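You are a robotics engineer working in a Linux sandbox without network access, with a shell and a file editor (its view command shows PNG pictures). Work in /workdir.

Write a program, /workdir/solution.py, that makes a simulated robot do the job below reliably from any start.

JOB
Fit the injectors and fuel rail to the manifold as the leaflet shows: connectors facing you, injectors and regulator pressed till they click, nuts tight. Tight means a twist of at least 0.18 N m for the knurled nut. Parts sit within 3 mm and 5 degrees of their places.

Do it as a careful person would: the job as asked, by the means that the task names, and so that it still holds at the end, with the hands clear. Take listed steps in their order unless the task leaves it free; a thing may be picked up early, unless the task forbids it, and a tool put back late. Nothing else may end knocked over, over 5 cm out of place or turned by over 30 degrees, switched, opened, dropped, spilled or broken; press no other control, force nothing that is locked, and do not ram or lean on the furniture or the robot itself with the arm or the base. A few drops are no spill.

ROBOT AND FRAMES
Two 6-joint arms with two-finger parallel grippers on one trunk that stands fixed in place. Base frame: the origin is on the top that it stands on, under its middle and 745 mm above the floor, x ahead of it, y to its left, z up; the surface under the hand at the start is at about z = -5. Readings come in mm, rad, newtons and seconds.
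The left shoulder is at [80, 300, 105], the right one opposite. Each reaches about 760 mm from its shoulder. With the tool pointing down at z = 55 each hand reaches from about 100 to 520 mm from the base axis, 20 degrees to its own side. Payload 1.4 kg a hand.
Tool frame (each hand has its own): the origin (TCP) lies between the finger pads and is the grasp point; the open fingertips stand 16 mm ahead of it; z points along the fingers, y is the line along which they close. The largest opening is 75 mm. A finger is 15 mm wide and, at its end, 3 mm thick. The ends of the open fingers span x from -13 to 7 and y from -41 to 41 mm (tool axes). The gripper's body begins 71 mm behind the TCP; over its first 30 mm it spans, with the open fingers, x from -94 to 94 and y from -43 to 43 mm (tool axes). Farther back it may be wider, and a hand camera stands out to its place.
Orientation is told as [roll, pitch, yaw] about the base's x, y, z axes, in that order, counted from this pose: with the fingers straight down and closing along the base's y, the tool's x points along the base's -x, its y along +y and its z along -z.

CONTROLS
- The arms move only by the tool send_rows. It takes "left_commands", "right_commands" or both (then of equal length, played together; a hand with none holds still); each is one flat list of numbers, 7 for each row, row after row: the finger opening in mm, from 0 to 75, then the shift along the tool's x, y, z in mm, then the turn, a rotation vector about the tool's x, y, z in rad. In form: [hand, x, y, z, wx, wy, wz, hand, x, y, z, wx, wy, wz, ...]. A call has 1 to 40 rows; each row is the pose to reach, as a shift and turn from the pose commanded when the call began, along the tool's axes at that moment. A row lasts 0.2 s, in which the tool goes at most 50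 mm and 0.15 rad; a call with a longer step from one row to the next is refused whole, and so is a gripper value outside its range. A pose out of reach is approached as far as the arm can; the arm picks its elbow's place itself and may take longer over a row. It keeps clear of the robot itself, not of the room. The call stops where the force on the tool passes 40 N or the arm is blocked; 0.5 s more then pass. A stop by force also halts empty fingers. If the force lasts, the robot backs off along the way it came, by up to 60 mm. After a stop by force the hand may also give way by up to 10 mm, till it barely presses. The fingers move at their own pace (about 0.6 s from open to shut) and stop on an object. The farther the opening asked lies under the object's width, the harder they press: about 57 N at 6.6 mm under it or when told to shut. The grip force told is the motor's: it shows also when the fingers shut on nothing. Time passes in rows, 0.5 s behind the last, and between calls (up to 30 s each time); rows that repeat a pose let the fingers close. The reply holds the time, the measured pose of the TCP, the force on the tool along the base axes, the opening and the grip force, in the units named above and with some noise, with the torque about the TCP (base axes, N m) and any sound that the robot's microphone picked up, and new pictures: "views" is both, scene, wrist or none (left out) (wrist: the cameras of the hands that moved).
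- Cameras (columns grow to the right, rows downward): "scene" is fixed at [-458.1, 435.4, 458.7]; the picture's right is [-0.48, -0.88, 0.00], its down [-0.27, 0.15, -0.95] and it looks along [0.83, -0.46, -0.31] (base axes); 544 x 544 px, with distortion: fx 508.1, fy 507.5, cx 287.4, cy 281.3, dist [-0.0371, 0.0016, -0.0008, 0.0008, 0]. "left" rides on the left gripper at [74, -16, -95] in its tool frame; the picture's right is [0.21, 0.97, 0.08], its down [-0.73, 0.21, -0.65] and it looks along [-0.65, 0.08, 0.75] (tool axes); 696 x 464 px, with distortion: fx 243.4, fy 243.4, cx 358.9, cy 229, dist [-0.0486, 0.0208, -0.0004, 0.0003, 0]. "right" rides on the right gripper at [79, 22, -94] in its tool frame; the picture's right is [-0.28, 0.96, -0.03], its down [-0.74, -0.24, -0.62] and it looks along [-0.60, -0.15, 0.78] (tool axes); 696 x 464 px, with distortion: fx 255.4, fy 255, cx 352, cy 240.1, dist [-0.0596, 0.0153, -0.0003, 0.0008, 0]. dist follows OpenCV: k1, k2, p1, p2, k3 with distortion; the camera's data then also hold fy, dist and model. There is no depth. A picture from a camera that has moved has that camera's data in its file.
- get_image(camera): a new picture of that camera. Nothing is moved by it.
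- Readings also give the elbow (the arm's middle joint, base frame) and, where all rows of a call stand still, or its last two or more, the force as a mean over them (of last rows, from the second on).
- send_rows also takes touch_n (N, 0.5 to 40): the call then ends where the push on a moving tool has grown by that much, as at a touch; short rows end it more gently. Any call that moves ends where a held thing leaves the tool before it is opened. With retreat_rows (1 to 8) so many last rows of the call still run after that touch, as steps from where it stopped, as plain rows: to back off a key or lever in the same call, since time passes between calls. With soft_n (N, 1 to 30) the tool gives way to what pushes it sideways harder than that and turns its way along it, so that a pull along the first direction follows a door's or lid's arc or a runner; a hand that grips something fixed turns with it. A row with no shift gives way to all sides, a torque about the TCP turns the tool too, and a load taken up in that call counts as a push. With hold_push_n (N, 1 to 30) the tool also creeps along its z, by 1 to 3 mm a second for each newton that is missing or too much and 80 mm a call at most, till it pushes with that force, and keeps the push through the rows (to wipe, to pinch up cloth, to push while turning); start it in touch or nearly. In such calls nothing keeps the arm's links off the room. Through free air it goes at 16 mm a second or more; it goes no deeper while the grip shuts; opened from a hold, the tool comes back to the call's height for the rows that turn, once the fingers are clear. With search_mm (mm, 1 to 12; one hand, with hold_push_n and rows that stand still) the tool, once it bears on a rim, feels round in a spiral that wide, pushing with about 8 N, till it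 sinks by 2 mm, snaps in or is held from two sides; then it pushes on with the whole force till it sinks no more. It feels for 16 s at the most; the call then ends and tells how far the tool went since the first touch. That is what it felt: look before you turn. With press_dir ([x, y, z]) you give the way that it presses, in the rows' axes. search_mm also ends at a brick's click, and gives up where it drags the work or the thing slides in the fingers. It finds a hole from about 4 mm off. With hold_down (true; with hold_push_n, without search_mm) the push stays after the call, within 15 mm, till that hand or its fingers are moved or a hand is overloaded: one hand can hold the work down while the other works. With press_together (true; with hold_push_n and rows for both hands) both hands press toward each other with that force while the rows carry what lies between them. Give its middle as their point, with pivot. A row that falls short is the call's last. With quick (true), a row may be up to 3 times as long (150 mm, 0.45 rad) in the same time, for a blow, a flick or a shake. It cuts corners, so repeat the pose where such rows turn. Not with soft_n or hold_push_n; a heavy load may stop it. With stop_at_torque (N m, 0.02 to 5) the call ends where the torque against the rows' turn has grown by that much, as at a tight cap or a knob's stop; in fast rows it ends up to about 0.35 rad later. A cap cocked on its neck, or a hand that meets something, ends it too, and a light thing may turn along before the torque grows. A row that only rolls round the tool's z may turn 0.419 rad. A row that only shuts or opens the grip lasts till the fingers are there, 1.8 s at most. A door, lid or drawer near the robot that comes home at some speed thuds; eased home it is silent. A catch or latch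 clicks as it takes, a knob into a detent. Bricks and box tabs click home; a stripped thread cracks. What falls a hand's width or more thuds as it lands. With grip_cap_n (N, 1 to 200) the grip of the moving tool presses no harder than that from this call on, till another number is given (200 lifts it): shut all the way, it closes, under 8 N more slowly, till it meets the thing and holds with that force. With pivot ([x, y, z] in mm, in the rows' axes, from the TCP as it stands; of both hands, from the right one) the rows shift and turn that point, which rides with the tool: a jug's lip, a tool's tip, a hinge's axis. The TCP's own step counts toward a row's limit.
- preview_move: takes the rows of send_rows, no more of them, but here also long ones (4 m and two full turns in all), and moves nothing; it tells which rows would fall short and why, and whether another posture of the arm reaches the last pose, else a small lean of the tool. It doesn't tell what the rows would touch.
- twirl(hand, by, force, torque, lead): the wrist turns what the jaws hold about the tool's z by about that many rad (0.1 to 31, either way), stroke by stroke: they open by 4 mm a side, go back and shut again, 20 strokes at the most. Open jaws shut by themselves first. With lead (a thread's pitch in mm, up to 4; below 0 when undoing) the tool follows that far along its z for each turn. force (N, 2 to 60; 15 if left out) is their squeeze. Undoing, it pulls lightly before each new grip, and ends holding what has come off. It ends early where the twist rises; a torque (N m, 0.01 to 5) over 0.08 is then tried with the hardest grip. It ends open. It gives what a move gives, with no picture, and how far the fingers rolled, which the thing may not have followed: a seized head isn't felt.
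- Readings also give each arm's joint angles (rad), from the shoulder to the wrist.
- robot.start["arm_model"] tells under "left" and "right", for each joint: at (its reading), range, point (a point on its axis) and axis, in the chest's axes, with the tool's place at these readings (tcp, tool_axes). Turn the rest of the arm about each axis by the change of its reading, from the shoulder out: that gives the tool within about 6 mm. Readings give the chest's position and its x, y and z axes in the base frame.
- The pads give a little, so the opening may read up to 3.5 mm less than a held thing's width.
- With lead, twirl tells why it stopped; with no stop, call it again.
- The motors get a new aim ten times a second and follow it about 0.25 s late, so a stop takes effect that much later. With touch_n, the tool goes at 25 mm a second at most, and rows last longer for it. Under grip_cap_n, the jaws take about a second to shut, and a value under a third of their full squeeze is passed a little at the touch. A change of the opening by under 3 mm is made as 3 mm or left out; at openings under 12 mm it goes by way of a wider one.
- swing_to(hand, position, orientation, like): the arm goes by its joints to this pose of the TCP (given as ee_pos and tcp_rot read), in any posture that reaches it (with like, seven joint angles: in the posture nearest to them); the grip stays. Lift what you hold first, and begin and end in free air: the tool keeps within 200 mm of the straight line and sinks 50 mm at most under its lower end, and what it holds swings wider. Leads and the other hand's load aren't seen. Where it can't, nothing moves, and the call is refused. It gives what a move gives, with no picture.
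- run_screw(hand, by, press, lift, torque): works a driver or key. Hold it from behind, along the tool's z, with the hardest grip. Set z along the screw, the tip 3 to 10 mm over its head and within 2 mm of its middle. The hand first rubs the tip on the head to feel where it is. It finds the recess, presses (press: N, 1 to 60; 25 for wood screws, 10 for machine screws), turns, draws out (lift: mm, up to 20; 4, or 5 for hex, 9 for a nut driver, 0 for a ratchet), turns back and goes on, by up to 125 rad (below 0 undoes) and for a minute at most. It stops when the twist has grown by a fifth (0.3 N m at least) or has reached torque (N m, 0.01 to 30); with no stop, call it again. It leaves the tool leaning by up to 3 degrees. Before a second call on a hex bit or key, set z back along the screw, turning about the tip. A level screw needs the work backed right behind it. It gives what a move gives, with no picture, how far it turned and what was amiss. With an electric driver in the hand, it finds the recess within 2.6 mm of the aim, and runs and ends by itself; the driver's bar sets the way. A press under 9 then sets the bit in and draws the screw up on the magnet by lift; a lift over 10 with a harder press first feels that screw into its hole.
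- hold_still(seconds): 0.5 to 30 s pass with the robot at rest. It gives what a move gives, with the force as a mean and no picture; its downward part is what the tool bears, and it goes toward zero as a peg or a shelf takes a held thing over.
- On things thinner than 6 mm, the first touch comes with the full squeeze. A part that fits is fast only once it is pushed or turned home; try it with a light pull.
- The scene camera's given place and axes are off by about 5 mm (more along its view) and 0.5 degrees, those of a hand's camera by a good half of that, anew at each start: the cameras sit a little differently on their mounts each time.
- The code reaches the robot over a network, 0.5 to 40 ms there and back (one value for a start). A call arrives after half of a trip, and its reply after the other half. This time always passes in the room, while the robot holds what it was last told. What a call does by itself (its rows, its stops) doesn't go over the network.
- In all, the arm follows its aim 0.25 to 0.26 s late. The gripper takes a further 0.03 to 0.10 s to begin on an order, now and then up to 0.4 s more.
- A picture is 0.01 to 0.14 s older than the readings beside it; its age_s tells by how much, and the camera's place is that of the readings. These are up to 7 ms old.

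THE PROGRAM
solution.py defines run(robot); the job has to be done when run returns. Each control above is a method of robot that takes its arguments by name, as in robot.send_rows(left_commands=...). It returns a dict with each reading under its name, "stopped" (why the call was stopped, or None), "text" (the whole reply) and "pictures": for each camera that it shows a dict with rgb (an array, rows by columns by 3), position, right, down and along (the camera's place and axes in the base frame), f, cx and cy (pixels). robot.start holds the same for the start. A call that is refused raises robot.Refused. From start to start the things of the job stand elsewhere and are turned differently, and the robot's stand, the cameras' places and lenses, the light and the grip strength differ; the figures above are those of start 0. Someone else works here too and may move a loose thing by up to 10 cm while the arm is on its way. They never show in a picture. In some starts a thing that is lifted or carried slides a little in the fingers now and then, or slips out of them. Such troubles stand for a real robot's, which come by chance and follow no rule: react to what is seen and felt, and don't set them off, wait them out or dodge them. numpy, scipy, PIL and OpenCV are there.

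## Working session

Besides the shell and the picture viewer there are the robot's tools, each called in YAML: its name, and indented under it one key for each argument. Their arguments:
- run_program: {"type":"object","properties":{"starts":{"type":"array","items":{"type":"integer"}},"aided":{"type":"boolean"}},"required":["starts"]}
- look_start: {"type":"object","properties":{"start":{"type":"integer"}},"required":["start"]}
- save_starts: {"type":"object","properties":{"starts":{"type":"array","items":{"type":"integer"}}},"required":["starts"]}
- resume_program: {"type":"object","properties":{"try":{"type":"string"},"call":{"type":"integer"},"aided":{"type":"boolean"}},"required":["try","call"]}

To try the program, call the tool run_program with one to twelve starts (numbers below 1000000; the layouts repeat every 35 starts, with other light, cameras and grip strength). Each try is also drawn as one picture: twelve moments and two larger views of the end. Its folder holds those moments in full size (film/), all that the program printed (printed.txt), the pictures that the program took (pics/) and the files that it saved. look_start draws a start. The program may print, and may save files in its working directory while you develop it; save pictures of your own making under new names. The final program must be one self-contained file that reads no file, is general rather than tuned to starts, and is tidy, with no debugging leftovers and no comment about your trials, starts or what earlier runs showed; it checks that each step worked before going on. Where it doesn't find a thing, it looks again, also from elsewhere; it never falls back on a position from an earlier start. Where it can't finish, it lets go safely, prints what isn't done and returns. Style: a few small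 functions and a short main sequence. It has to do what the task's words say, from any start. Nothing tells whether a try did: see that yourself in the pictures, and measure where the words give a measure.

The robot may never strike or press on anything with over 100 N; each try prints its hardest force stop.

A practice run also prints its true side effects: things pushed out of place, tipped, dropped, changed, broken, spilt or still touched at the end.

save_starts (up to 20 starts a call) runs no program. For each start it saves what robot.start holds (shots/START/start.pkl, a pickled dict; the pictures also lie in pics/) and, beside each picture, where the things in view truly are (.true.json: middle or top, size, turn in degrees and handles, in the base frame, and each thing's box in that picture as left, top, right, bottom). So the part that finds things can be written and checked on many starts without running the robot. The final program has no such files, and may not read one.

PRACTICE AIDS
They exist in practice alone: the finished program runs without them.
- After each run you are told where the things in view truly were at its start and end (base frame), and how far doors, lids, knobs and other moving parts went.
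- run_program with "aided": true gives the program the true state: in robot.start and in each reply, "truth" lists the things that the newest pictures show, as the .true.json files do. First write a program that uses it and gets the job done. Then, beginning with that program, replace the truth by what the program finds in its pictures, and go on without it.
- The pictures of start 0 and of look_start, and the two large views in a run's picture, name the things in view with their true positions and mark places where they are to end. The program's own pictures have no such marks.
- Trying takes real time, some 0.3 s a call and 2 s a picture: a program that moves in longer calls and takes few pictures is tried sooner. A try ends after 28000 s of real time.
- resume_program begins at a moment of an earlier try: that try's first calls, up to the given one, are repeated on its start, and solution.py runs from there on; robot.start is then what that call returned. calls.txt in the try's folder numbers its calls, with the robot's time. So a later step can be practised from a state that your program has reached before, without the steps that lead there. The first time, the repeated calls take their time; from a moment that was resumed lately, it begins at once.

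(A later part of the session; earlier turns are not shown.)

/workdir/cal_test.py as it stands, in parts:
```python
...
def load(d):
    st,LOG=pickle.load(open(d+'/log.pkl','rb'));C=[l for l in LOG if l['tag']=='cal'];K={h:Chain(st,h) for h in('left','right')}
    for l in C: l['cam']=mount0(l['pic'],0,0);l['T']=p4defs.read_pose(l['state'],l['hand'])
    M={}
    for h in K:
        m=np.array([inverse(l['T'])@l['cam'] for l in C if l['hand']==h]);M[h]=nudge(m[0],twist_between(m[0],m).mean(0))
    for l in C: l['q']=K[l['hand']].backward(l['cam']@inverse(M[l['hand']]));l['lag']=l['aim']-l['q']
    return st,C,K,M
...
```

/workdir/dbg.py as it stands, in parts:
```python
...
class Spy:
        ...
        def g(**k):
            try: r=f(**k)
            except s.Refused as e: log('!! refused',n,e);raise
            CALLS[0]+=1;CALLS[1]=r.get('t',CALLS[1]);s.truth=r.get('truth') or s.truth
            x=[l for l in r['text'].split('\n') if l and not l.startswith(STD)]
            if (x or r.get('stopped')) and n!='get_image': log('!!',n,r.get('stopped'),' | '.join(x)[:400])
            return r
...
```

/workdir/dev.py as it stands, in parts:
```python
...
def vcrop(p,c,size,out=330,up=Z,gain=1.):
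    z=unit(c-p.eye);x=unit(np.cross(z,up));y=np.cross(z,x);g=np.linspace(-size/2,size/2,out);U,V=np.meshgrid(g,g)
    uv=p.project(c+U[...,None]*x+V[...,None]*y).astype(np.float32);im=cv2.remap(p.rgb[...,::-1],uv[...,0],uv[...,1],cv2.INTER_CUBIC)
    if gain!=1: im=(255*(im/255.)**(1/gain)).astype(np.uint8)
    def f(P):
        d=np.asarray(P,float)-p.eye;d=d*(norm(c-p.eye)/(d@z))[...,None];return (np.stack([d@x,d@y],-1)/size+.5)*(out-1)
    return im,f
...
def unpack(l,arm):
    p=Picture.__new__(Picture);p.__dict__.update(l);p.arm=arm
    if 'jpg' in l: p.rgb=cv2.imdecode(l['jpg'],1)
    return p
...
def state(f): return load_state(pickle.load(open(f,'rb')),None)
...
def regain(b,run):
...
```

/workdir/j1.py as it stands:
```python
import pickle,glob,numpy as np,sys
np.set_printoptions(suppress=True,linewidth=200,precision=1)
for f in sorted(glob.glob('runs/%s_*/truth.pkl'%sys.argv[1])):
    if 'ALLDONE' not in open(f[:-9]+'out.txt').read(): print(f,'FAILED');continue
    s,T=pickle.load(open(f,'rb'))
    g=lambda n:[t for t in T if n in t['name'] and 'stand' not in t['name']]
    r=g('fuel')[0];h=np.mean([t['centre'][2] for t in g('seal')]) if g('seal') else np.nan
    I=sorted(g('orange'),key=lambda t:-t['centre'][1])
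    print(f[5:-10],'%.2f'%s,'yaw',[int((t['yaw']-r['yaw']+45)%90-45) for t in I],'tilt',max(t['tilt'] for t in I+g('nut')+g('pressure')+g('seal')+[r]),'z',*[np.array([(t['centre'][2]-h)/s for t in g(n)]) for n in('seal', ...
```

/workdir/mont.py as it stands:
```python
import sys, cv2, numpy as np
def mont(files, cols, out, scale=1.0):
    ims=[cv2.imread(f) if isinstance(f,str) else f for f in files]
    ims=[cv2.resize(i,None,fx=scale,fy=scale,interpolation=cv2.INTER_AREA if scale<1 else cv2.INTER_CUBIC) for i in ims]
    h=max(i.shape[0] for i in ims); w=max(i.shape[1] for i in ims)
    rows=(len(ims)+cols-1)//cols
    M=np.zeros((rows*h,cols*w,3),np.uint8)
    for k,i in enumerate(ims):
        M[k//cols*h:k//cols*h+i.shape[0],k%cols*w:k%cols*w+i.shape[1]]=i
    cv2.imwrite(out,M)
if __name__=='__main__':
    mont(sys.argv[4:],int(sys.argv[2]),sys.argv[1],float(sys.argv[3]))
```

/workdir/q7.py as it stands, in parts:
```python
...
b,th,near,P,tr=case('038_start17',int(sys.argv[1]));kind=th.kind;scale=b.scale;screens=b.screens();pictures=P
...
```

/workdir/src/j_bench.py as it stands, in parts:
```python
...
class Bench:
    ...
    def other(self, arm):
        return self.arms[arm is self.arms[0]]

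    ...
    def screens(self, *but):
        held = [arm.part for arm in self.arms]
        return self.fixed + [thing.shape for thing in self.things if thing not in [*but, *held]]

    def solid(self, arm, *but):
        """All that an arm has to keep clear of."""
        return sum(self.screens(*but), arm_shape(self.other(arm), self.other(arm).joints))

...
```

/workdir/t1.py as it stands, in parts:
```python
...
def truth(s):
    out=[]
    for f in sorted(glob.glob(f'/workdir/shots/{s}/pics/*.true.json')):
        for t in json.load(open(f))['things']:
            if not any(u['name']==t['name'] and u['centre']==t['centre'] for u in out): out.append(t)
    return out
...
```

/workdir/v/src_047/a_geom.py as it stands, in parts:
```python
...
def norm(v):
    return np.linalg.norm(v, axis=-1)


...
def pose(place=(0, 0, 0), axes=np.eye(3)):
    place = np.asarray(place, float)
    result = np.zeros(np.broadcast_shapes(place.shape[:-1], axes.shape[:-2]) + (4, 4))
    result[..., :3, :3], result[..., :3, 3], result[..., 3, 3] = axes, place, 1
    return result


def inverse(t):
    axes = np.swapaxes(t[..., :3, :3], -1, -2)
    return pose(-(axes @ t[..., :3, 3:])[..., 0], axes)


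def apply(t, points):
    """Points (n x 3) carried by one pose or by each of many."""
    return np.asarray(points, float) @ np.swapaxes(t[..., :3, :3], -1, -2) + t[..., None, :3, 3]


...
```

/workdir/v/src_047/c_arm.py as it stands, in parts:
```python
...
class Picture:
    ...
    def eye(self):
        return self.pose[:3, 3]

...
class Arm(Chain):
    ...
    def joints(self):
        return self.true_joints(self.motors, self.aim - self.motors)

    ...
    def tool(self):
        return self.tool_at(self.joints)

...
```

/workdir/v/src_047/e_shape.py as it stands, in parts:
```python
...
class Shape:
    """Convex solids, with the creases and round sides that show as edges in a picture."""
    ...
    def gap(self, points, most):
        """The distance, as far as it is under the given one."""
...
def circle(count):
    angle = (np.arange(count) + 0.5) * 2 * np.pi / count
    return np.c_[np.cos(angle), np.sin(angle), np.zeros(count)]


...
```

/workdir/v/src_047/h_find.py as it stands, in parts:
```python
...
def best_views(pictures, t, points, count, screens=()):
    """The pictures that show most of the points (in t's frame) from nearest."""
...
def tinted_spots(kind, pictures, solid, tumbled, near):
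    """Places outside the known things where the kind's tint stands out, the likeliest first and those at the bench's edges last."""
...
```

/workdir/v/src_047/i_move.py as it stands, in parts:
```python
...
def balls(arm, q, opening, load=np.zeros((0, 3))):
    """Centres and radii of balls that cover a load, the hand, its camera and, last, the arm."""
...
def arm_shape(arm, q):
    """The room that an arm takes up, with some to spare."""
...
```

run_program:
  starts: [74,76,82,89,91,92,94,105,106,107]
  aided: true

```text
start 74: the program ran to its end; ended at 2668 s after 1763 calls; force stops 1, the hardest at 40 N; side effects: none; picture: runs/047_start74/film.png
truly, at the start (base frame, mm): injector seal middle [410.0, -310.0, -4.0], turned -164.0 degrees; injector seal middle [443.0, 121.0, -4.0], turned 47.0 degrees; injector seal middle [203.0, 237.0, -4.0], turned -4.0 degrees; fuel rail middle [206.0, -195.0, 13.0], turned -82.0 degrees; rail spacer middle [476.0, -285.0, 22.0], turned -92.0 degrees; rail spacer middle [434.0, -440.0, 22.0], turned 135.0 degrees; orange injector middle [538.0, 290.0, 0.0], turned 62.0 degrees; orange injector middle [261.0, -56.0, 0.0], turned -167.0 degrees; orange injector middle [107.0, 71.0, 0.0], turned -54.0 degrees; orange injector middle [448.0, 255.0, 0.0], turned 7.0 degrees; knurled nut middle [300.0, 121.0, -2.0], turned -179.0 degrees; knurled nut middle [266.0, -481.0, -2.0], turned 91.0 degrees; pressure regulator middle [561.0, -364.0, 9.0], turned -20.0 degrees; regulator stand middle [363.0, -370.0, 19.0], turned 66.0 degrees; injector stand middle [323.0, 255.0, 4.0], turned -86.0 degrees; leaflet middle [632.0, 1.0, 131.0], turned -78.0 degrees
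truly, at the end (base frame, mm): injector seal middle [393.0, -121.0, 35.0], turned -15.0 degrees; injector seal middle [371.0, 21.0, 35.0], turned -114.0 degrees; injector seal middle [405.0, -191.0, 35.0], turned -21.0 degrees; injector seal middle [383.0, -50.0, 35.0], turned 165.0 degrees; fuel rail middle [401.0, -87.0, 113.0], turned -81.0 degrees; rail spacer middle [401.0, -11.0, 65.0], turned -31.0 degrees; rail spacer middle [423.0, -152.0, 65.0], turned -108.0 degrees; orange injector middle [398.0, -193.0, 63.0], turned -81.0 degrees; orange injector middle [365.0, 19.0, 63.0], turned -81.0 degrees; orange injector middle [376.0, -52.0, 63.0], turned -82.0 degrees; orange injector middle [387.0, -122.0, 63.0], turned -81.0 degrees; knurled nut middle [401.0, -11.0, 108.0], turned -91.0 degrees; knurled nut middle [423.0, -152.0, 108.0], turned -86.0 degrees; pressure regulator middle [409.0, -228.0, 151.0], turned 175.0 degrees; regulator stand middle [363.0, -370.0, 19.0], turned 66.0 degrees; injector stand middle [323.0, 255.0, 4.0], turned -86.0 degrees

start 76: the program ran to its end; ended at 2399 s after 1579 calls; force stops 1, the hardest at 40 N; side effects: none; picture: runs/047_start76/film.png
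truly, at the start (base frame, mm): injector seal middle [564.0, 113.0, 4.0], turned 168.0 degrees; injector seal middle [480.0, 237.0, 4.0], turned -19.0 degrees; injector seal middle [497.0, -321.0, 4.0], turned 149.0 degrees; injector seal middle [232.0, 261.0, 4.0], turned 135.0 degrees; fuel rail middle [252.0, -177.0, 23.0], turned -88.0 degrees; rail spacer middle [444.0, -361.0, 32.0], turned 146.0 degrees; rail spacer middle [419.0, -302.0, 32.0], turned 36.0 degrees; orange injector middle [513.0, 129.0, 8.0], turned 70.0 degrees; orange injector middle [259.0, 63.0, 8.0], turned -169.0 degrees; orange injector middle [338.0, -63.0, 16.0], turned -23.0 degrees; orange injector middle [122.0, 88.0, 8.0], turned 134.0 degrees; knurled nut middle [141.0, 25.0, 6.0], turned -139.0 degrees; knurled nut middle [548.0, -304.0, 6.0], turned 84.0 degrees; pressure regulator middle [263.0, -440.0, 18.0], turned -113.0 degrees; injector stand middle [379.0, 217.0, 13.0], turned -56.0 degrees; regulator stand middle [357.0, -418.0, 9.0], turned -94.0 degrees
truly, at the end (base frame, mm): injector seal middle [417.0, -214.0, 47.0], turned 50.0 degrees; injector seal middle [367.0, 15.0, 47.0], turned -5.0 degrees; injector seal middle [384.0, -62.0, 47.0], turned 135.0 degrees; injector seal middle [400.0, -138.0, 47.0], turned -4.0 degrees; fuel rail middle [406.0, -101.0, 131.0], turned -78.0 degrees; rail spacer middle [435.0, -170.0, 79.0], turned 174.0 degrees; orange injector middle [410.0, -216.0, 77.0], turned -78.0 degrees; orange injector middle [377.0, -63.0, 77.0], turned -77.0 degrees; orange injector middle [360.0, 13.0, 77.0], turned -78.0 degrees; orange injector middle [393.0, -140.0, 77.0], turned -78.0 degrees; knurled nut middle [402.0, -18.0, 126.0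], turned 130.0 degrees; knurled nut middle [435.0, -170.0, 126.0], turned 138.0 degrees; pressure regulator middle [424.0, -254.0, 173.0], turned -123.0 degrees; regulator stand middle [357.0, -418.0, 9.0], turned -94.0 degrees; injector stand middle [379.0, 217.0, 13.0], turned -56.0 degrees; leaflet middle [384.0, 649.0, 141.0], turned -168.0 degrees

start 82: the program ran to its end; ended at 2958 s after 2040 calls; force stops 0; side effects: none; picture: runs/047_start82/film.png
truly, at the start (base frame, mm): injector seal middle [71.0, 100.0, -4.0], turned -17.0 degrees; injector seal middle [184.0, -175.0, -4.0], turned -75.0 degrees; injector seal middle [404.0, -335.0, -4.0], turned -108.0 degrees; fuel rail middle [272.0, -127.0, 15.0], turned -83.0 degrees; rail spacer middle [439.0, -327.0, 24.0], turned 90.0 degrees; rail spacer middle [231.0, -481.0, 24.0], turned 5.0 degrees; orange injector middle [291.0, 100.0, 0.0], turned -43.0 degrees; orange injector middle [461.0, 276.0, 0.0], turned -34.0 degrees; orange injector middle [292.0, -91.0, 0.0], turned 2.0 degrees; orange injector middle [353.0, -182.0, 8.0], turned -176.0 degrees; knurled nut middle [604.0, 99.0, -2.0], turned 177.0 degrees; pressure regulator middle [504.0, -340.0, 10.0], turned 121.0 degrees; injector stand middle [420.0, 153.0, 11.0], turned -50.0 degrees; regulator stand middle [280.0, -418.0, 21.0], turned -73.0 degrees; leaflet middle [644.0, -136.0, 113.0], turned -90.0 degrees; leaflet middle [454.0, 645.0, 113.0], turned 179.0 degrees
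truly, at the end (base frame, mm): injector seal middle [403.0, -235.0, 39.0], turned -120.0 degrees; injector seal middle [377.0, -3.0, 38.0], turned 86.0 degrees; injector seal middle [386.0, -81.0, 38.0], turned 135.0 degrees; injector seal middle [395.0, -157.0, 38.0], turned 89.0 degrees; fuel rail middle [404.0, -121.0, 122.0], turned -84.0 degrees; rail spacer middle [408.0, -39.0, 71.0], turned 97.0 degrees; rail spacer middle [425.0, -193.0, 71.0], turned 137.0 degrees; orange injector middle [387.0, -158.0, 69.0], turned -85.0 degrees; orange injector middle [396.0, -235.0, 68.0], turned -83.0 degrees; orange injector middle [370.0, -5.0, 68.0], turned -83.0 degrees; orange injector middle [378.0, -81.0, 68.0], turned -84.0 degrees; knurled nut middle [408.0, -39.0, 117.0], turned 91.0 degrees; knurled nut middle [425.0, -193.0, 117.0], turned -57.0 degrees; pressure regulator middle [406.0, -274.0, 164.0], turned -87.0 degrees; regulator stand middle [280.0, -418.0, 21.0], turned -73.0 degrees; injector stand middle [420.0, 153.0, 11.0], turned -50.0 degrees

start 89: the program ran to its end; ended at 2805 s after 1810 calls; force stops 0; side effects: none; picture: runs/047_start89/film.png
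truly, at the start (base frame, mm): injector seal middle [322.0, -357.0, 4.0], turned -8.0 degrees; injector seal middle [159.0, 293.0, 4.0], turned 79.0 degrees; injector seal middle [470.0, -431.0, 4.0], turned 140.0 degrees; fuel rail middle [194.0, -164.0, 24.0], turned 86.0 degrees; rail spacer middle [377.0, -402.0, 34.0], turned 84.0 degrees; rail spacer middle [436.0, -363.0, 34.0], turned -58.0 degrees; orange injector middle [282.0, 157.0, 9.0], turned -167.0 degrees; orange injector middle [437.0, 313.0, 9.0], turned -136.0 degrees; orange injector middle [125.0, 83.0, 9.0], turned -76.0 degrees; orange injector middle [433.0, 53.0, 14.0], turned 90.0 degrees; knurled nut middle [274.0, 55.0, 7.0], turned -58.0 degrees; pressure regulator middle [248.0, -476.0, 19.0], turned 20.0 degrees; injector stand middle [401.0, 177.0, 14.0], turned -102.0 degrees; regulator stand middle [250.0, -398.0, 9.0], turned -100.0 degrees; leaflet middle [605.0, -211.0, 134.0], turned -90.0 degrees; leaflet middle [529.0, 590.0, 134.0], turned 178.0 degrees
truly, at the end (base frame, mm): injector seal middle [354.0, -14.0, 49.0], turned 132.0 degrees; injector seal middle [347.0, -178.0, 49.0], turned 9.0 degrees; injector seal middle [344.0, -259.0, 49.0], turned 95.0 degrees; injector seal middle [350.0, -96.0, 49.0], turned -160.0 degrees; fuel rail middle [362.0, -141.0, 138.0], turned -93.0 degrees; rail spacer middle [372.0, -219.0, 83.0], turned 3.0 degrees; rail spacer middle [379.0, -56.0, 83.0], turned -10.0 degrees; orange injector middle [345.0, -14.0, 80.0], turned -93.0 degrees; orange injector middle [339.0, -177.0, 80.0], turned -94.0 degrees; orange injector middle [342.0, -96.0, 80.0], turned -93.0 degrees; orange injector middle [336.0, -258.0, 80.0], turned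 -93.0 degrees; knurled nut middle [373.0, -219.0, 132.0], turned -12.0 degrees; knurled nut middle [379.0, -56.0, 132.0], turned 125.0 degrees; pressure regulator middle [340.0, -300.0, 181.0], turned 129.0 degrees; regulator stand middle [250.0, -398.0, 9.0], turned -100.0 degrees; injector stand middle [401.0, 177.0, 14.0], turned -102.0 degrees

start 91: the program ran to its end; ended at 3227 s after 2284 calls; force stops 1, the hardest at 40 N; side effects: none; picture: runs/047_start91/film.png
truly, at the start (base frame, mm): injector seal middle [404.0, -202.0, -4.0], turned -179.0 degrees; injector seal middle [314.0, 284.0, -4.0], turned -28.0 degrees; injector seal middle [517.0, 296.0, -4.0], turned 136.0 degrees; injector seal middle [363.0, -251.0, -4.0], turned -24.0 degrees; fuel rail middle [252.0, 0.0, 13.0], turned -56.0 degrees; rail spacer middle [429.0, -151.0, 22.0], turned 97.0 degrees; rail spacer middle [110.0, -20.0, 22.0], turned -83.0 degrees; orange injector middle [367.0, 341.0, 0.0], turned 41.0 degrees; orange injector middle [253.0, 325.0, 0.0], turned -61.0 degrees; orange injector middle [642.0, 320.0, 0.0], turned -50.0 degrees; orange injector middle [340.0, 218.0, 0.0], turned 79.0 degrees; knurled nut middle [418.0, 480.0, -1.0], turned 166.0 degrees; knurled nut middle [528.0, 389.0, -1.0], turned -77.0 degrees; pressure regulator middle [311.0, -266.0, 9.0], turned -65.0 degrees; injector stand middle [435.0, 346.0, 5.0], turned -89.0 degrees; regulator stand middle [266.0, -183.0, 19.0], turned -80.0 degrees
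truly, at the end (base frame, mm): injector seal middle [398.0, 29.0, 35.0], turned -52.0 degrees; injector seal middle [422.0, 168.0, 35.0], turned 173.0 degrees; injector seal middle [410.0, 99.0, 35.0], turned 161.0 degrees; injector seal middle [386.0, -41.0, 35.0], turned -137.0 degrees; fuel rail middle [415.0, 58.0, 112.0], turned -100.0 degrees; rail spacer middle [440.0, 129.0, 65.0], turned 110.0 degrees; rail spacer middle [416.0, -10.0, 65.0], turned 60.0 degrees; orange injector middle [403.0, 100.0, 62.0], turned -100.0 degrees; orange injector middle [391.0, 30.0, 62.0], turned -100.0 degrees; orange injector middle [380.0, -40.0, 62.0], turned -98.0 degrees; orange injector middle [415.0, 169.0, 62.0], turned -100.0 degrees; knurled nut middle [416.0, -10.0, 107.0], turned -8.0 degrees; knurled nut middle [440.0, 129.0, 107.0], turned 64.0 degrees; pressure regulator middle [380.0, -76.0, 150.0], turned 110.0 degrees; regulator stand middle [266.0, -183.0, 19.0], turned -80.0 degrees; injector stand middle [435.0, 346.0, 5.0], turned -89.0 degrees

start 92: the program ran to its end; ended at 4103 s after 2544 calls; force stops 0; side effects: none; picture: runs/047_start92/film.png
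truly, at the start (base frame, mm): injector seal middle [393.0, 392.0, -3.0], turned -175.0 degrees; injector seal middle [519.0, 134.0, -3.0], turned -43.0 degrees; injector seal middle [44.0, -115.0, -3.0], turned -66.0 degrees; fuel rail middle [201.0, -75.0, 16.0], turned -95.0 degrees; rail spacer middle [209.0, -253.0, 26.0], turned 83.0 degrees; rail spacer middle [289.0, -414.0, 26.0], turned -128.0 degrees; orange injector middle [465.0, -6.0, 5.0], turned -28.0 degrees; orange injector middle [225.0, 228.0, 2.0], turned 85.0 degrees; orange injector middle [247.0, 76.0, 2.0], turned -8.0 degrees; knurled nut middle [96.0, -422.0, 0.0], turned -158.0 degrees; pressure regulator middle [124.0, -65.0, 12.0], turned -174.0 degrees; injector stand middle [421.0, 205.0, 6.0], turned -90.0 degrees; leaflet middle [585.0, -130.0, 127.0], turned -102.0 degrees; regulator stand middle [169.0, -370.0, 2.0], turned -135.0 degrees; leaflet middle [621.0, 610.0, 127.0], turned 169.0 degrees
truly, at the end (base frame, mm): injector seal middle [289.0, -203.0, 40.0], turned -66.0 degrees; injector seal middle [305.0, -127.0, 40.0], turned -121.0 degrees; injector seal middle [339.0, 24.0, 40.0], turned -90.0 degrees; injector seal middle [322.0, -52.0, 40.0], turned -173.0 degrees; fuel rail middle [326.0, -96.0, 124.0], turned -103.0 degrees; rail spacer middle [356.0, -19.0, 73.0], turned 152.0 degrees; rail spacer middle [323.0, -171.0, 73.0], turned -137.0 degrees; orange injector middle [315.0, -50.0, 70.0], turned -102.0 degrees; orange injector middle [331.0, 26.0, 70.0], turned -102.0 degrees; orange injector middle [281.0, -202.0, 70.0], turned -101.0 degrees; orange injector middle [298.0, -126.0, 70.0], turned -102.0 degrees; knurled nut middle [323.0, -171.0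, 119.0], turned -165.0 degrees; knurled nut middle [356.0, -19.0, 119.0], turned -44.0 degrees; regulator stand middle [169.0, -370.0, 2.0], turned -135.0 degrees; injector stand middle [421.0, 205.0, 6.0], turned -90.0 degrees; leaflet middle [585.0, -130.0, 127.0], turned -102.0 degrees

start 94: the program ran to its end; ended at 2564 s after 1714 calls; force stops 0; side effects: none; picture: runs/047_start94/film.png
truly, at the start (base frame, mm): injector seal middle [234.0, 200.0, -4.0], turned -177.0 degrees; injector seal middle [551.0, -320.0, -4.0], turned -44.0 degrees; injector seal middle [556.0, 237.0, -4.0], turned 36.0 degrees; injector seal middle [454.0, -309.0, -4.0], turned 30.0 degrees; fuel rail middle [272.0, 3.0, 14.0], turned -111.0 degrees; rail spacer middle [430.0, -224.0, 24.0], turned 81.0 degrees; rail spacer middle [422.0, -162.0, 24.0], turned -4.0 degrees; orange injector middle [458.0, 256.0, 1.0], turned 137.0 degrees; orange injector middle [173.0, 247.0, 1.0], turned 159.0 degrees; orange injector middle [521.0, 400.0, 1.0], turned 135.0 degrees; orange injector middle [124.0, 105.0, 1.0], turned 145.0 degrees; knurled nut middle [131.0, 47.0, -1.0], turned -114.0 degrees; pressure regulator middle [184.0, -211.0, 10.0], turned 150.0 degrees; injector stand middle [413.0, 361.0, 5.0], turned -89.0 degrees; regulator stand middle [272.0, -282.0, 1.0], turned -117.0 degrees; leaflet middle [637.0, -12.0, 117.0], turned -87.0 degrees
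truly, at the end (base frame, mm): injector seal middle [388.0, 133.0, 37.0], turned -123.0 degrees; injector seal middle [380.0, -91.0, 37.0], turned 135.0 degrees; injector seal middle [385.0, 58.0, 37.0], turned 143.0 degrees; injector seal middle [383.0, -16.0, 37.0], turned 145.0 degrees; fuel rail middle [397.0, 17.0, 118.0], turned -92.0 degrees; rail spacer middle [407.0, -54.0, 69.0], turned 115.0 degrees; rail spacer middle [412.0, 94.0, 69.0], turned 30.0 degrees; orange injector middle [380.0, 133.0, 66.0], turned -91.0 degrees; orange injector middle [378.0, 58.0, 66.0], turned -92.0 degrees; orange injector middle [373.0, -90.0, 66.0], turned -91.0 degrees; orange injector middle [376.0, -16.0, 66.0], turned -92.0 degrees; knurled nut middle [407.0, -54.0, 113.0], turned -144.0 degrees; knurled nut middle [412.0, 95.0, 113.0], turned -165.0 degrees; pressure regulator middle [378.0, -128.0, 158.0], turned 44.0 degrees; regulator stand middle [272.0, -282.0, 1.0], turned -117.0 degrees; injector stand middle [413.0, 361.0, 5.0], turned -89.0 degrees

start 105: the program ran to its end; ended at 2872 s after 1893 calls; force stops 0; side effects: none; picture: runs/047_start105/film.png
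truly, at the start (base frame, mm): injector seal middle [333.0, 358.0, 0.0], turned 176.0 degrees; injector seal middle [126.0, 192.0, 0.0], turned 102.0 degrees; injector seal middle [185.0, 193.0, 0.0], turned 114.0 degrees; injector seal middle [415.0, -319.0, 0.0], turned -49.0 degrees; fuel rail middle [306.0, -70.0, 20.0], turned -78.0 degrees; rail spacer middle [252.0, -164.0, 30.0], turned 75.0 degrees; rail spacer middle [637.0, -324.0, 30.0], turned -104.0 degrees; orange injector middle [373.0, 116.0, 10.0], turned 101.0 degrees; orange injector middle [305.0, 146.0, 5.0], turned -57.0 degrees; orange injector middle [207.0, 115.0, 5.0], turned 143.0 degrees; orange injector middle [465.0, 182.0, 5.0], turned -74.0 degrees; knurled nut middle [514.0, 337.0, 3.0], turned 77.0 degrees; knurled nut middle [470.0, -247.0, 3.0], turned -52.0 degrees; pressure regulator middle [530.0, -444.0, 15.0], turned 3.0 degrees; injector stand middle [377.0, 227.0, 10.0], turned -79.0 degrees; regulator stand middle [364.0, -390.0, 6.0], turned -20.0 degrees
truly, at the end (base frame, mm): injector seal middle [434.0, -180.0, 44.0], turned 42.0 degrees; injector seal middle [419.0, -102.0, 44.0], turned 7.0 degrees; injector seal middle [388.0, 55.0, 44.0], turned -150.0 degrees; injector seal middle [404.0, -24.0, 44.0], turned -138.0 degrees; fuel rail middle [425.0, -64.0, 131.0], turned -79.0 degrees; rail spacer middle [424.0, 21.0, 78.0], turned 77.0 degrees; rail spacer middle [453.0, -135.0, 78.0], turned -72.0 degrees; orange injector middle [381.0, 53.0, 75.0], turned -79.0 degrees; orange injector middle [396.0, -25.0, 75.0], turned -79.0 degrees; orange injector middle [411.0, -103.0, 75.0], turned -79.0 degrees; orange injector middle [426.0, -182.0, 75.0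], turned -79.0 degrees; knurled nut middle [453.0, -136.0, 126.0], turned -164.0 degrees; knurled nut middle [423.0, 21.0, 126.0], turned 73.0 degrees; pressure regulator middle [440.0, -220.0, 174.0], turned -179.0 degrees; regulator stand middle [364.0, -390.0, 6.0], turned -20.0 degrees; injector stand middle [377.0, 227.0, 10.0], turned -79.0 degrees

start 106: the program ran to its end; ended at 2444 s after 1684 calls; force stops 0; side effects: none; picture: runs/047_start106/film.png
truly, at the start (base frame, mm): injector seal middle [407.0, 311.0, 1.0], turned -155.0 degrees; injector seal middle [186.0, 238.0, 1.0], turned 130.0 degrees; injector seal middle [111.0, -56.0, 1.0], turned -12.0 degrees; injector seal middle [251.0, 224.0, 1.0], turned 132.0 degrees; fuel rail middle [248.0, -72.0, 20.0], turned -80.0 degrees; rail spacer middle [517.0, -23.0, 30.0], turned 126.0 degrees; orange injector middle [144.0, 318.0, 5.0], turned 10.0 degrees; orange injector middle [107.0, 166.0, 5.0], turned 137.0 degrees; orange injector middle [223.0, 158.0, 5.0], turned 106.0 degrees; orange injector middle [311.0, -59.0, 9.0], turned 177.0 degrees; knurled nut middle [180.0, -106.0, 3.0], turned -116.0 degrees; knurled nut middle [462.0, -227.0, 3.0], turned 24.0 degrees; pressure regulator middle [304.0, -335.0, 16.0], turned 32.0 degrees; injector stand middle [372.0, 261.0, 10.0], turned -43.0 degrees; regulator stand middle [384.0, -275.0, 6.0], turned -67.0 degrees; leaflet middle [632.0, 56.0, 127.0], turned -81.0 degrees
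truly, at the end (base frame, mm): injector seal middle [391.0, -147.0, 45.0], turned -97.0 degrees; injector seal middle [375.0, -70.0, 45.0], turned -52.0 degrees; injector seal middle [359.0, 8.0, 45.0], turned 165.0 degrees; fuel rail middle [381.0, -32.0, 131.0], turned -79.0 degrees; rail spacer middle [409.0, -103.0, 78.0], turned -65.0 degrees; rail spacer middle [378.0, 53.0, 78.0], turned 144.0 degrees; orange injector middle [383.0, -149.0, 75.0], turned -78.0 degrees; orange injector middle [368.0, -71.0, 75.0], turned -79.0 degrees; orange injector middle [352.0, 6.0, 76.0], turned -79.0 degrees; orange injector middle [336.0, 84.0, 75.0], turned -79.0 degrees; knurled nut middle [378.0, 52.0, 125.0], turned -121.0 degrees; knurled nut middle [410.0, -103.0, 125.0], turned 179.0 degrees; pressure regulator middle [397.0, -187.0, 173.0], turned 168.0 degrees; regulator stand middle [384.0, -275.0, 6.0], turned -67.0 degrees; injector stand middle [372.0, 261.0, 10.0], turned -43.0 degrees

start 107: the program ran to its end; ended at 2787 s after 1708 calls; force stops 0; side effects: none; picture: runs/047_start107/film.png
truly, at the start (base frame, mm): injector seal middle [456.0, -427.0, 3.0], turned -168.0 degrees; injector seal middle [281.0, 96.0, 3.0], turned 157.0 degrees; injector seal middle [326.0, -190.0, 3.0], turned -46.0 degrees; injector seal middle [260.0, 132.0, 3.0], turned -85.0 degrees; fuel rail middle [190.0, -264.0, 22.0], turned 94.0 degrees; rail spacer middle [297.0, -261.0, 32.0], turned 141.0 degrees; rail spacer middle [450.0, -489.0, 32.0], turned 147.0 degrees; orange injector middle [382.0, -10.0, 14.0], turned 98.0 degrees; orange injector middle [181.0, -7.0, 7.0], turned 63.0 degrees; orange injector middle [444.0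, 99.0, 7.0], turned 171.0 degrees; orange injector middle [465.0, 1.0, 18.0], turned -71.0 degrees; knurled nut middle [437.0, 244.0, 5.0], turned 33.0 degrees; knurled nut middle [196.0, 209.0, 5.0], turned -49.0 degrees; pressure regulator middle [192.0, -506.0, 17.0], turned -53.0 degrees; injector stand middle [369.0, 148.0, 12.0], turned -84.0 degrees; leaflet middle [456.0, 559.0, 127.0], turned -174.0 degrees
truly, at the end (base frame, mm): injector seal middle [393.0, -226.0, 46.0], turned -66.0 degrees; injector seal middle [384.0, -147.0, 46.0], turned 149.0 degrees; injector seal middle [375.0, -69.0, 46.0], turned 16.0 degrees; injector seal middle [401.0, -304.0, 46.0], turned -142.0 degrees; fuel rail middle [402.0, -189.0, 132.0], turned -84.0 degrees; rail spacer middle [406.0, -105.0, 79.0], turned -175.0 degrees; rail spacer middle [423.0, -262.0, 79.0], turned -89.0 degrees; orange injector middle [394.0, -305.0, 76.0], turned -83.0 degrees; orange injector middle [385.0, -227.0, 76.0], turned -83.0 degrees; orange injector middle [367.0, -70.0, 76.0], turned -85.0 degrees; orange injector middle [376.0, -148.0, 76.0], turned -85.0 degrees; knurled nut middle [406.0, -105.0, 127.0], turned -160.0 degrees; knurled nut middle [424.0, -262.0, 127.0], turned -172.0 degrees; pressure regulator middle [404.0, -345.0, 174.0], turned -113.0 degrees; regulator stand middle [338.0, -490.0, 8.0], turned -58.0 degrees; injector stand middle [369.0, 148.0, 12.0], turned -84.0 degrees
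```

```bash
cd /workdir; python3 j1.py 047 2>&1 | cut -c1-60 | head -30; N=14 ./mis 047 | head -120; N=30 W=200 ./lg 047_start92 'regulator' | grep -v stock | head -30
```

```text
047_start105 1.05 yaw [0, 0, 0, 0] tilt 1 z [0. 0. 0. 0.] [2
047_start106 1.05 yaw [0, 0, 0, 1] tilt 2 z [0. 0. 0. 0.] [2
047_start107 1.04 yaw [-1, -1, 1, 1] tilt 2 z [0. 0. 0. 0.] 
047_start74 0.94 yaw [0, -1, 0, 0] tilt 180 z [0. 0. 0. 0.] 
047_start76 1.03 yaw [0, 1, 0, 0] tilt 1 z [0. 0. 0. 0.] [29
047_start82 1.02 yaw [1, 0, -1, 1] tilt 1 z [ 0.7 -0.2 -0.2 
047_start89 1.07 yaw [0, 0, -1, 0] tilt 1 z [0. 0. 0. 0.] [2
047_start91 0.93 yaw [0, 0, 0, 2] tilt 2 z [0. 0. 0. 0.] [29
runs/047_start92/truth.pkl FAILED
047_start94 0.98 yaw [1, 0, 0, 1] tilt 1 z [0. 0. 0. 0.] [29
== runs/047_start105
705 the fingers missed the injector [take] 
== runs/047_start106
442 the injector is gone [take] 
== runs/047_start107
352 no hand can take the injector [plan] 
389  (left hand): SLIP [approach, travel] 
694 the injector was pushed along [set_aside, shove] 
803  (right hand): SLIP [take, rise] 
== runs/047_start74
199  (right hand): SLIP [approach, travel] 
288 the seal is gone [take] 
381  (right hand): force 40 N  [push_seal, press] 
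769  (right hand): SLIP [approach, travel] 
== runs/047_start76
72 no hand can take the seal [plan] 
115  (left hand): force 40 N  [push_seal, press] 
462 the fingers missed the injector [take] 
== runs/047_start82
608  (right hand): SLIP [take, rise] 
651  (right hand): SLIP [take, rise] 
904 the injector doesnt go in [set_in, feel_in] 
== runs/047_start89
76 the seal is gone [take] 
217 astray nut [271.59  53.91  10.07] 
500  (left hand): SLIP [approach, travel] 
813  (right hand): SLIP [approach, travel] 
== runs/047_start91
239  (right hand): force 40 N  [push_seal, press] 
848  (left hand): SLIP [take, rise] 
1304  (left hand): SLIP [take, rise] 
2155  (right hand): SLIP [approach, travel] 
== runs/047_start92
779  (left hand): SLIP [take, rise] 
863  (right hand): SLIP [put_down, approach, travel] 
1838  (right hand): SLIP [approach, travel] 
1912 a row fell short [set_in, feel_in] 
== runs/047_start94
332 the fingers missed the spacer [take] 
579  (left hand): SLIP [approach, travel] 
1599 the regulator doesnt go in [set_in, feel_in] 
72 94 joint regulator stand [166. -369. 10.] 1.01 1.06
72 94 joint regulator [123. -65. 20.] 1.26 1.31
810 1276 joint regulator [119. -47. 19.] 0.97 1.29
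1802 2814 plan regulator [118.94 -46.65 19.22] relay 2.05 left hold 0 pitch -112 [197.55 -1.64 26.85]
1808 2849 refit regulator 0.45 1.35 [-0.39 -0.12 1.49 0.08 -0.21 -0.32]
1813 2854 grip regulator width 31.6 of 32.1 50.2 off [0.23 -1.2 -0.64]
1823 2867 plan regulator [197.43 -30.15 20.4 ] direct 1.66 right hold 0 pitch 53 [277.54 -240.79 144.43]
1829 2882 refit regulator 0.44 1.34 [7.02 3. 0.17 -0.97 0.1 -4.18]
1835 2888 grip regulator width 31 of 32.1 49.6 off [0.07 1.29 0.05]
1868 2938 joint regulator [164. -144. 21.] 1.11 1.27
1868 2938 plan regulator [163.63 -143.67 20.56] relay 2.39 right hold 0 pitch -105 [194.4 16.78 26.85]
1872 2966 refit regulator 0.50 1.52 [1.01 -0.37 0.22 -0.2 0.62 -0.58]
1878 2972 grip regulator width 31.3 of 32.1 50.1 off [0.53 -0.35 -0.18]
1888 2985 plan regulator [205.69 42.95 20.37] direct 1.67 left hold 0 pitch -68 [277.54 -240.79 144.43]
1893 2997 refit regulator 0.20 0.62 [5.44 -4.88 -1.44 2. -0.72 5.19]
1898 3002 grip regulator width 31 of 32.1 49.3 off [-0.22 0.01 -0.13]
1908 3024 sight regulator 0.41 1 [2.34 0.23 3.85 -0.16 1.35 0.42]
1908 3024 == state over regulator cpu 772 real 4001
1940 3071 refit regulator 0.05 -0.00 [1.09 1.12 -1.38 0.73 0.32 0.11]
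<run_path>.Mishap: no regulator was found
```

```bash
cd /workdir && A=1898 N=26 W=260 ./lg 047_start92 '.' | grep -v stock; cat > r12.py <<'EOF'
from dev import *
run='047_start92'
b=state(f'runs/{run}/s/1912_state.pkl');ims=[]
for a in b.arms: print(a.name,a.motors,a.aim,a.tool[:3,3],a.width)
near,L=pickle.load(open(f'runs/{run}/s/1940_search.pkl','rb'));print(near)
P=[unpack(l,[a for a in b.arms if a.name==l['hand']][0]) for l in L]
ims=[cv2.resize(p.rgb[...,::-1],None,fx=.55,fy=.55,interpolation=cv2.INTER_AREA) for p in P]
cv2.imwrite('v/a.png',np.vstack([np.hstack(ims[i:i+4]) for i in range(0,8,4)]))
EOF
python3 r12.py
```

```text
1898 3002 grip regulator width 31 of 32.1 49.3 off [-0.22 0.01 -0.13]
1900 3005 travel left 2 [1.4 0.74 0.82 0.72 2.49 0.6 ]
1902 3013 settle left 1 [-0.69 1.33 -0.72] [0. 0. 0. 0. 0. 0.]
1903 3014 travel right 3 [-1.1 -0.44 2.86 0.32 0.19 1.84]
1907 3024 register left 0.39 [-1.09 0.38 -1.2 4.98 7.77 -0.25] doubt 0
1908 3024 register right 0.44 [0.24 0.47 0.08 0.99 4.43 1.12] doubt 0.1
1908 3024 sight regulator 0.41 1 [2.34 0.23 3.85 -0.16 1.35 0.42]
1908 3024 == state over regulator cpu 772 real 4001
1911 3028 settle left 3 [3.97 3.79 -4.08] [12.01 -6.73 -3.55 -6.24 4.06 0.81]
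1912 3028 !! send_rows None left hand out of reach approached as far as the arm can: row 1 (row 1: the arm would meet the other arm; short by 9 mm and 0.017 rad)
1912 3028 MISHAP the left arm stopped: a row fell short [set_in feel_in trace play check] [([283 -237 178] tilt 1 yaw -67 [149 208])]
1912 3028 == state mishap cpu 772 real 4011
1913 3029 !! send_rows None left hand out of reach approached as far as the arm can: row 1 (row 1: the arm would meet the other arm; short by 16 mm and 0.017 rad)
1914 3030 !! send_rows None left hand out of reach approached as far as the arm can: row 1 (row 1: the arm would meet the other arm; short by 9 mm and 0.017 rad)
1915 3031 travel left 1 [-0.34 -0.61 1.89 1.3 1.55 0.01]
1917 3037 travel right 2 [-0.54 -0.59 2.4 1.19 1.2 1.84]
1920 3044 travel right 2 [-0.12 0.29 1.73 1.09 0.93 1.23]
1923 3048 travel right 2 [0.22 -0.3 2.04 1.25 1.14 1.69]
1926 3053 travel right 1 [0.26 -0.45 2.28 1.37 1.17 1.96]
1929 3056 travel right 2 [-0.46 -0.28 2.4 1.24 1.19 0.53]
1932 3060 travel right 1 [-0.68 -0.14 2.26 1.19 1.33 0.89]
1935 3064 travel right 1 [-0.68 -0.21 2.21 1.11 1.31 1.48]
1938 3069 travel right 1 [-0.43 0.08 2.09 0.98 1.17 1.49]
1940 3071 refit regulator 0.05 -0.00 [1.09 1.12 -1.38 0.73 0.32 0.11]
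1941 3093 travel right 1 [-0.3 -0.61 1.9 1.3 1.58 0.01]
left [1.39 0.69 0.97 0.59 2.51 0.52] [1.39 0.69 0.97 0.59 2.51 0.52] [ 268.84 -234.06  202.9 ] 30.7
right [-1.08 -0.44  2.89  0.2   0.19  1.94] [-1.08 -0.44  2.89  0.2   0.18  1.95] [ 277.98 -354.85  150.35] 0.0
[ 279.28 -237.98  183.82]
```

View /workdir/v/a.png

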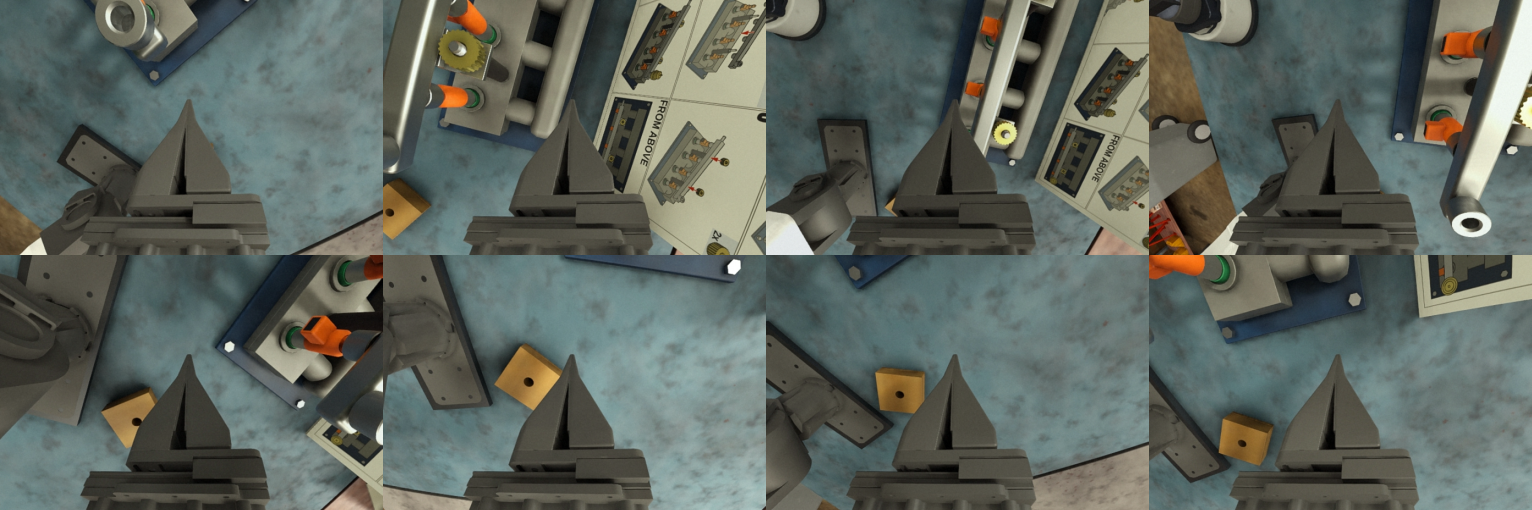

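```bash
cd /workdir && grep -c "meet the other arm" runs/04[2-7]_*/out.txt | grep -v ':0'; grep -h "out of reach" runs/04[2-7]_*/out.txt | sed -E 's/.*\(row [0-9]+: //; s/; short.*//' | sort | uniq -c; cat > r13.py <<'EOF'
from dev import *
R=[]
for run in sorted(glob.glob('runs/04[67]_*')):
    for l in open(run+'/out.txt'):
        if '== state over' in l:
            b=state(run+'/s/%04d_state.pkl'%int(l.split()[0]));w=[a for a in b.arms if not a.part]
            if len(w)!=1: continue
            w=w[0];h=b.other(w);c,r=balls(w,w.joints[None],w.width);g=arm_shape(h,h.joints).gap(c[0],200)-r
            R.append((g.min(),g.argmin()-len(g),run[5:],l.split()[0],h.part.kind.name))
R.sort();print(len(R),np.percentile([r[0] for r in R],[5,10,25,50]).round());[print('%.0f'%r[0],*r[1:]) for r in R[:14]];print([r for r in R if r[3]=='1908'])
EOF
python3 r13.py; python3 - <<'EOF'
import pickle
print([ (t['name'],t['centre']) for t in pickle.load(open('/workdir/runs/047_start92/truth.pkl','rb'))[1] if 'pressure' in t['name']])
EOF
ls runs/047_start92/pics | tail -3
```

```text
runs/047_start92/out.txt:3
      1 joint 4 at its end (1 is at the shoulder)
      2 the arm can't take that pose from this posture
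      3 the arm would meet the other arm
      3 the arm would meet the robot's body
265 [22. 26. 30. 38.]
-7 -5 047_start92 1908 regulator
10 -552 047_start76 1499 regulator
13 -280 047_start94 1564 regulator
13 -924 046_start80 1770 regulator
15 -528 046_start70 2057 regulator
16 -838 046_start71 1606 regulator
16 -718 047_start106 1603 regulator
17 -287 047_start82 1960 regulator
17 -842 046_start87 1551 regulator
17 -248 047_start105 775 injector
20 -863 047_start89 1717 regulator
21 -604 047_start91 2207 regulator
21 -842 047_start107 1632 regulator
22 -639 046_start77 1534 regulator
[(np.float64(-6.544528629331438), np.int64(-5), '047_start92', '1908', 'regulator')]
[('pressure regulator', [468.0, 160.0, 12.0])]
958_left.png
980_left.json
980_left.png
```

```bash
cd /workdir && cat > r13.py <<'EOF'
from dev import *
from scipy.spatial.distance import cdist
R=[]
for run in sorted(glob.glob('runs/04[567]_*')):
    for l in open(run+'/out.txt'):
        if '== state over' in l:
            b=state(run+'/s/%04d_state.pkl'%int(l.split()[0]));w=[a for a in b.arms if not a.part]
            if len(w)!=1: continue
            w=w[0];h=b.other(w);o=[]
            for f in (lambda a:a.joints,lambda a:a.motors):
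                c,r=balls(w,f(w)[None],w.width);c2,r2=balls(h,f(h)[None],h.width);g=cdist(c[0],c2[0])-r[:,None]-r2;i,j=np.unravel_index(g.argmin(),g.shape)
                o.append(g.min())
            R.append((o[1],o[0],apply(inverse(w.tool),c[0,[i]]).round(),apply(inverse(h.tool),c2[0,[j]]).round(),run[5:],l.split()[0],h.part.kind.name))
R.sort(key=lambda r:r[0]);print(len(R),np.percentile([r[0] for r in R],[5,10,25,50]).round());[print('%.0f %.0f'%r[:2],*r[2:]) for r in R[:12]];print([r for r in R if r[5]=='1908'])
EOF
python3 r13.py; cat > r14.py <<'EOF'
from dev import *
run='047_start92';F=sorted(glob.glob(f'runs/{run}/s/*_search.pkl'))[-4:];ims=[]
b=state(f'runs/{run}/s/1912_state.pkl');regain(b,run);th=b.arms[0].part;b.arms[0].part=None;b.things.remove(th);k=th.kind;sc=b.screens();solid=sum(sc,Shape())
for f in F[:2]:
    near,L=pickle.load(open(f,'rb'));P=[unpack(l,[a for a in b.arms if a.name==l['hand']][0]) for l in L]
    c=np.array([466,160,20.]);V=best_views(P,pose(c),12*circle(4),7,sc);print([p.eye.round() for p in V],solid.gap(c,50))
    V=best_views(P,pose(c),12*circle(4),7);ims+=[vcrop(p,c,150,220,up=Z+.01*X)[0] for p in (V*2)[:7]]
    for tb in (False,True):
        S=tinted_spots(k,P,solid,tb,None);print(len(S),[(i,s) for i,s in enumerate(S) if norm(s-c)<40])
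cv2.imwrite('v/a.png',np.vstack([np.hstack(ims[i:i+7]) for i in range(0,14,7)]))
EOF
python3 r14.py
```

```text
405 [23. 27. 35. 47.]
1 28 [[ 12.  58. -53.]] [[-102.   42.  -69.]] 045_start83 92 seal
7 30 [[ -3. -44. -67.]] [[-117.  -34. -105.]] 047_start91 211 seal
8 30 [[-100.  -44.  -60.]] [[ 100.   12. -102.]] 047_start106 741 rail
11 29 [[-100.   52.  -62.]] [[-100.  -43.  -58.]] 047_start106 581 injector
14 28 [[-98.  47. -68.]] [[-98. -45. -54.]] 045_start93 576 injector
16 43 [[  99.  -20. -117.]] [[ -94.  -28. -172.]] 047_start91 1357 nut
17 28 [[-103.   52.  -63.]] [[-94. -46. -74.]] 045_start77 679 injector
17 47 [[-98.  48. -96.]] [[104.   4. -85.]] 047_start74 588 injector
18 38 [[-101.   15.  -57.]] [[ 100.    4. -105.]] 046_start71 697 rail
19 30 [[ 7. -6. 22.]] [[ -9. -26.   6.]] 045_start75 1394 nut
20 28 [[  4.  53. -70.]] [[-102.   41. -101.]] 046_start77 147 seal
20 35 [[-98. -19. -65.]] [[  98.    8. -110.]] 047_start105 848 rail
[(np.float64(40.1252109626009), np.float64(32.0492511482134), array([[ 192., -204., -225.]]), array([[ -52.,  -27., -190.]]), '047_start92', '1908', 'regulator')]
[array([511., 383., 203.]), array([330., 140., 280.]), array([596., 221., 192.]), array([317., 119., 282.]), array([ 332., -114.,  261.]), array([499.,  96., 245.]), array([ 271., -251.,  229.])] 26.86839906733394
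34 []
59 []
[array([508., 213., 223.]), array([561., 218., 260.]), array([554., 187., 270.]), array([338., 223., 260.]), array([366., 354., 212.]), array([299., 103., 285.]), array([462.,  69., 202.])] 26.86839906733394
35 []
76 []
```

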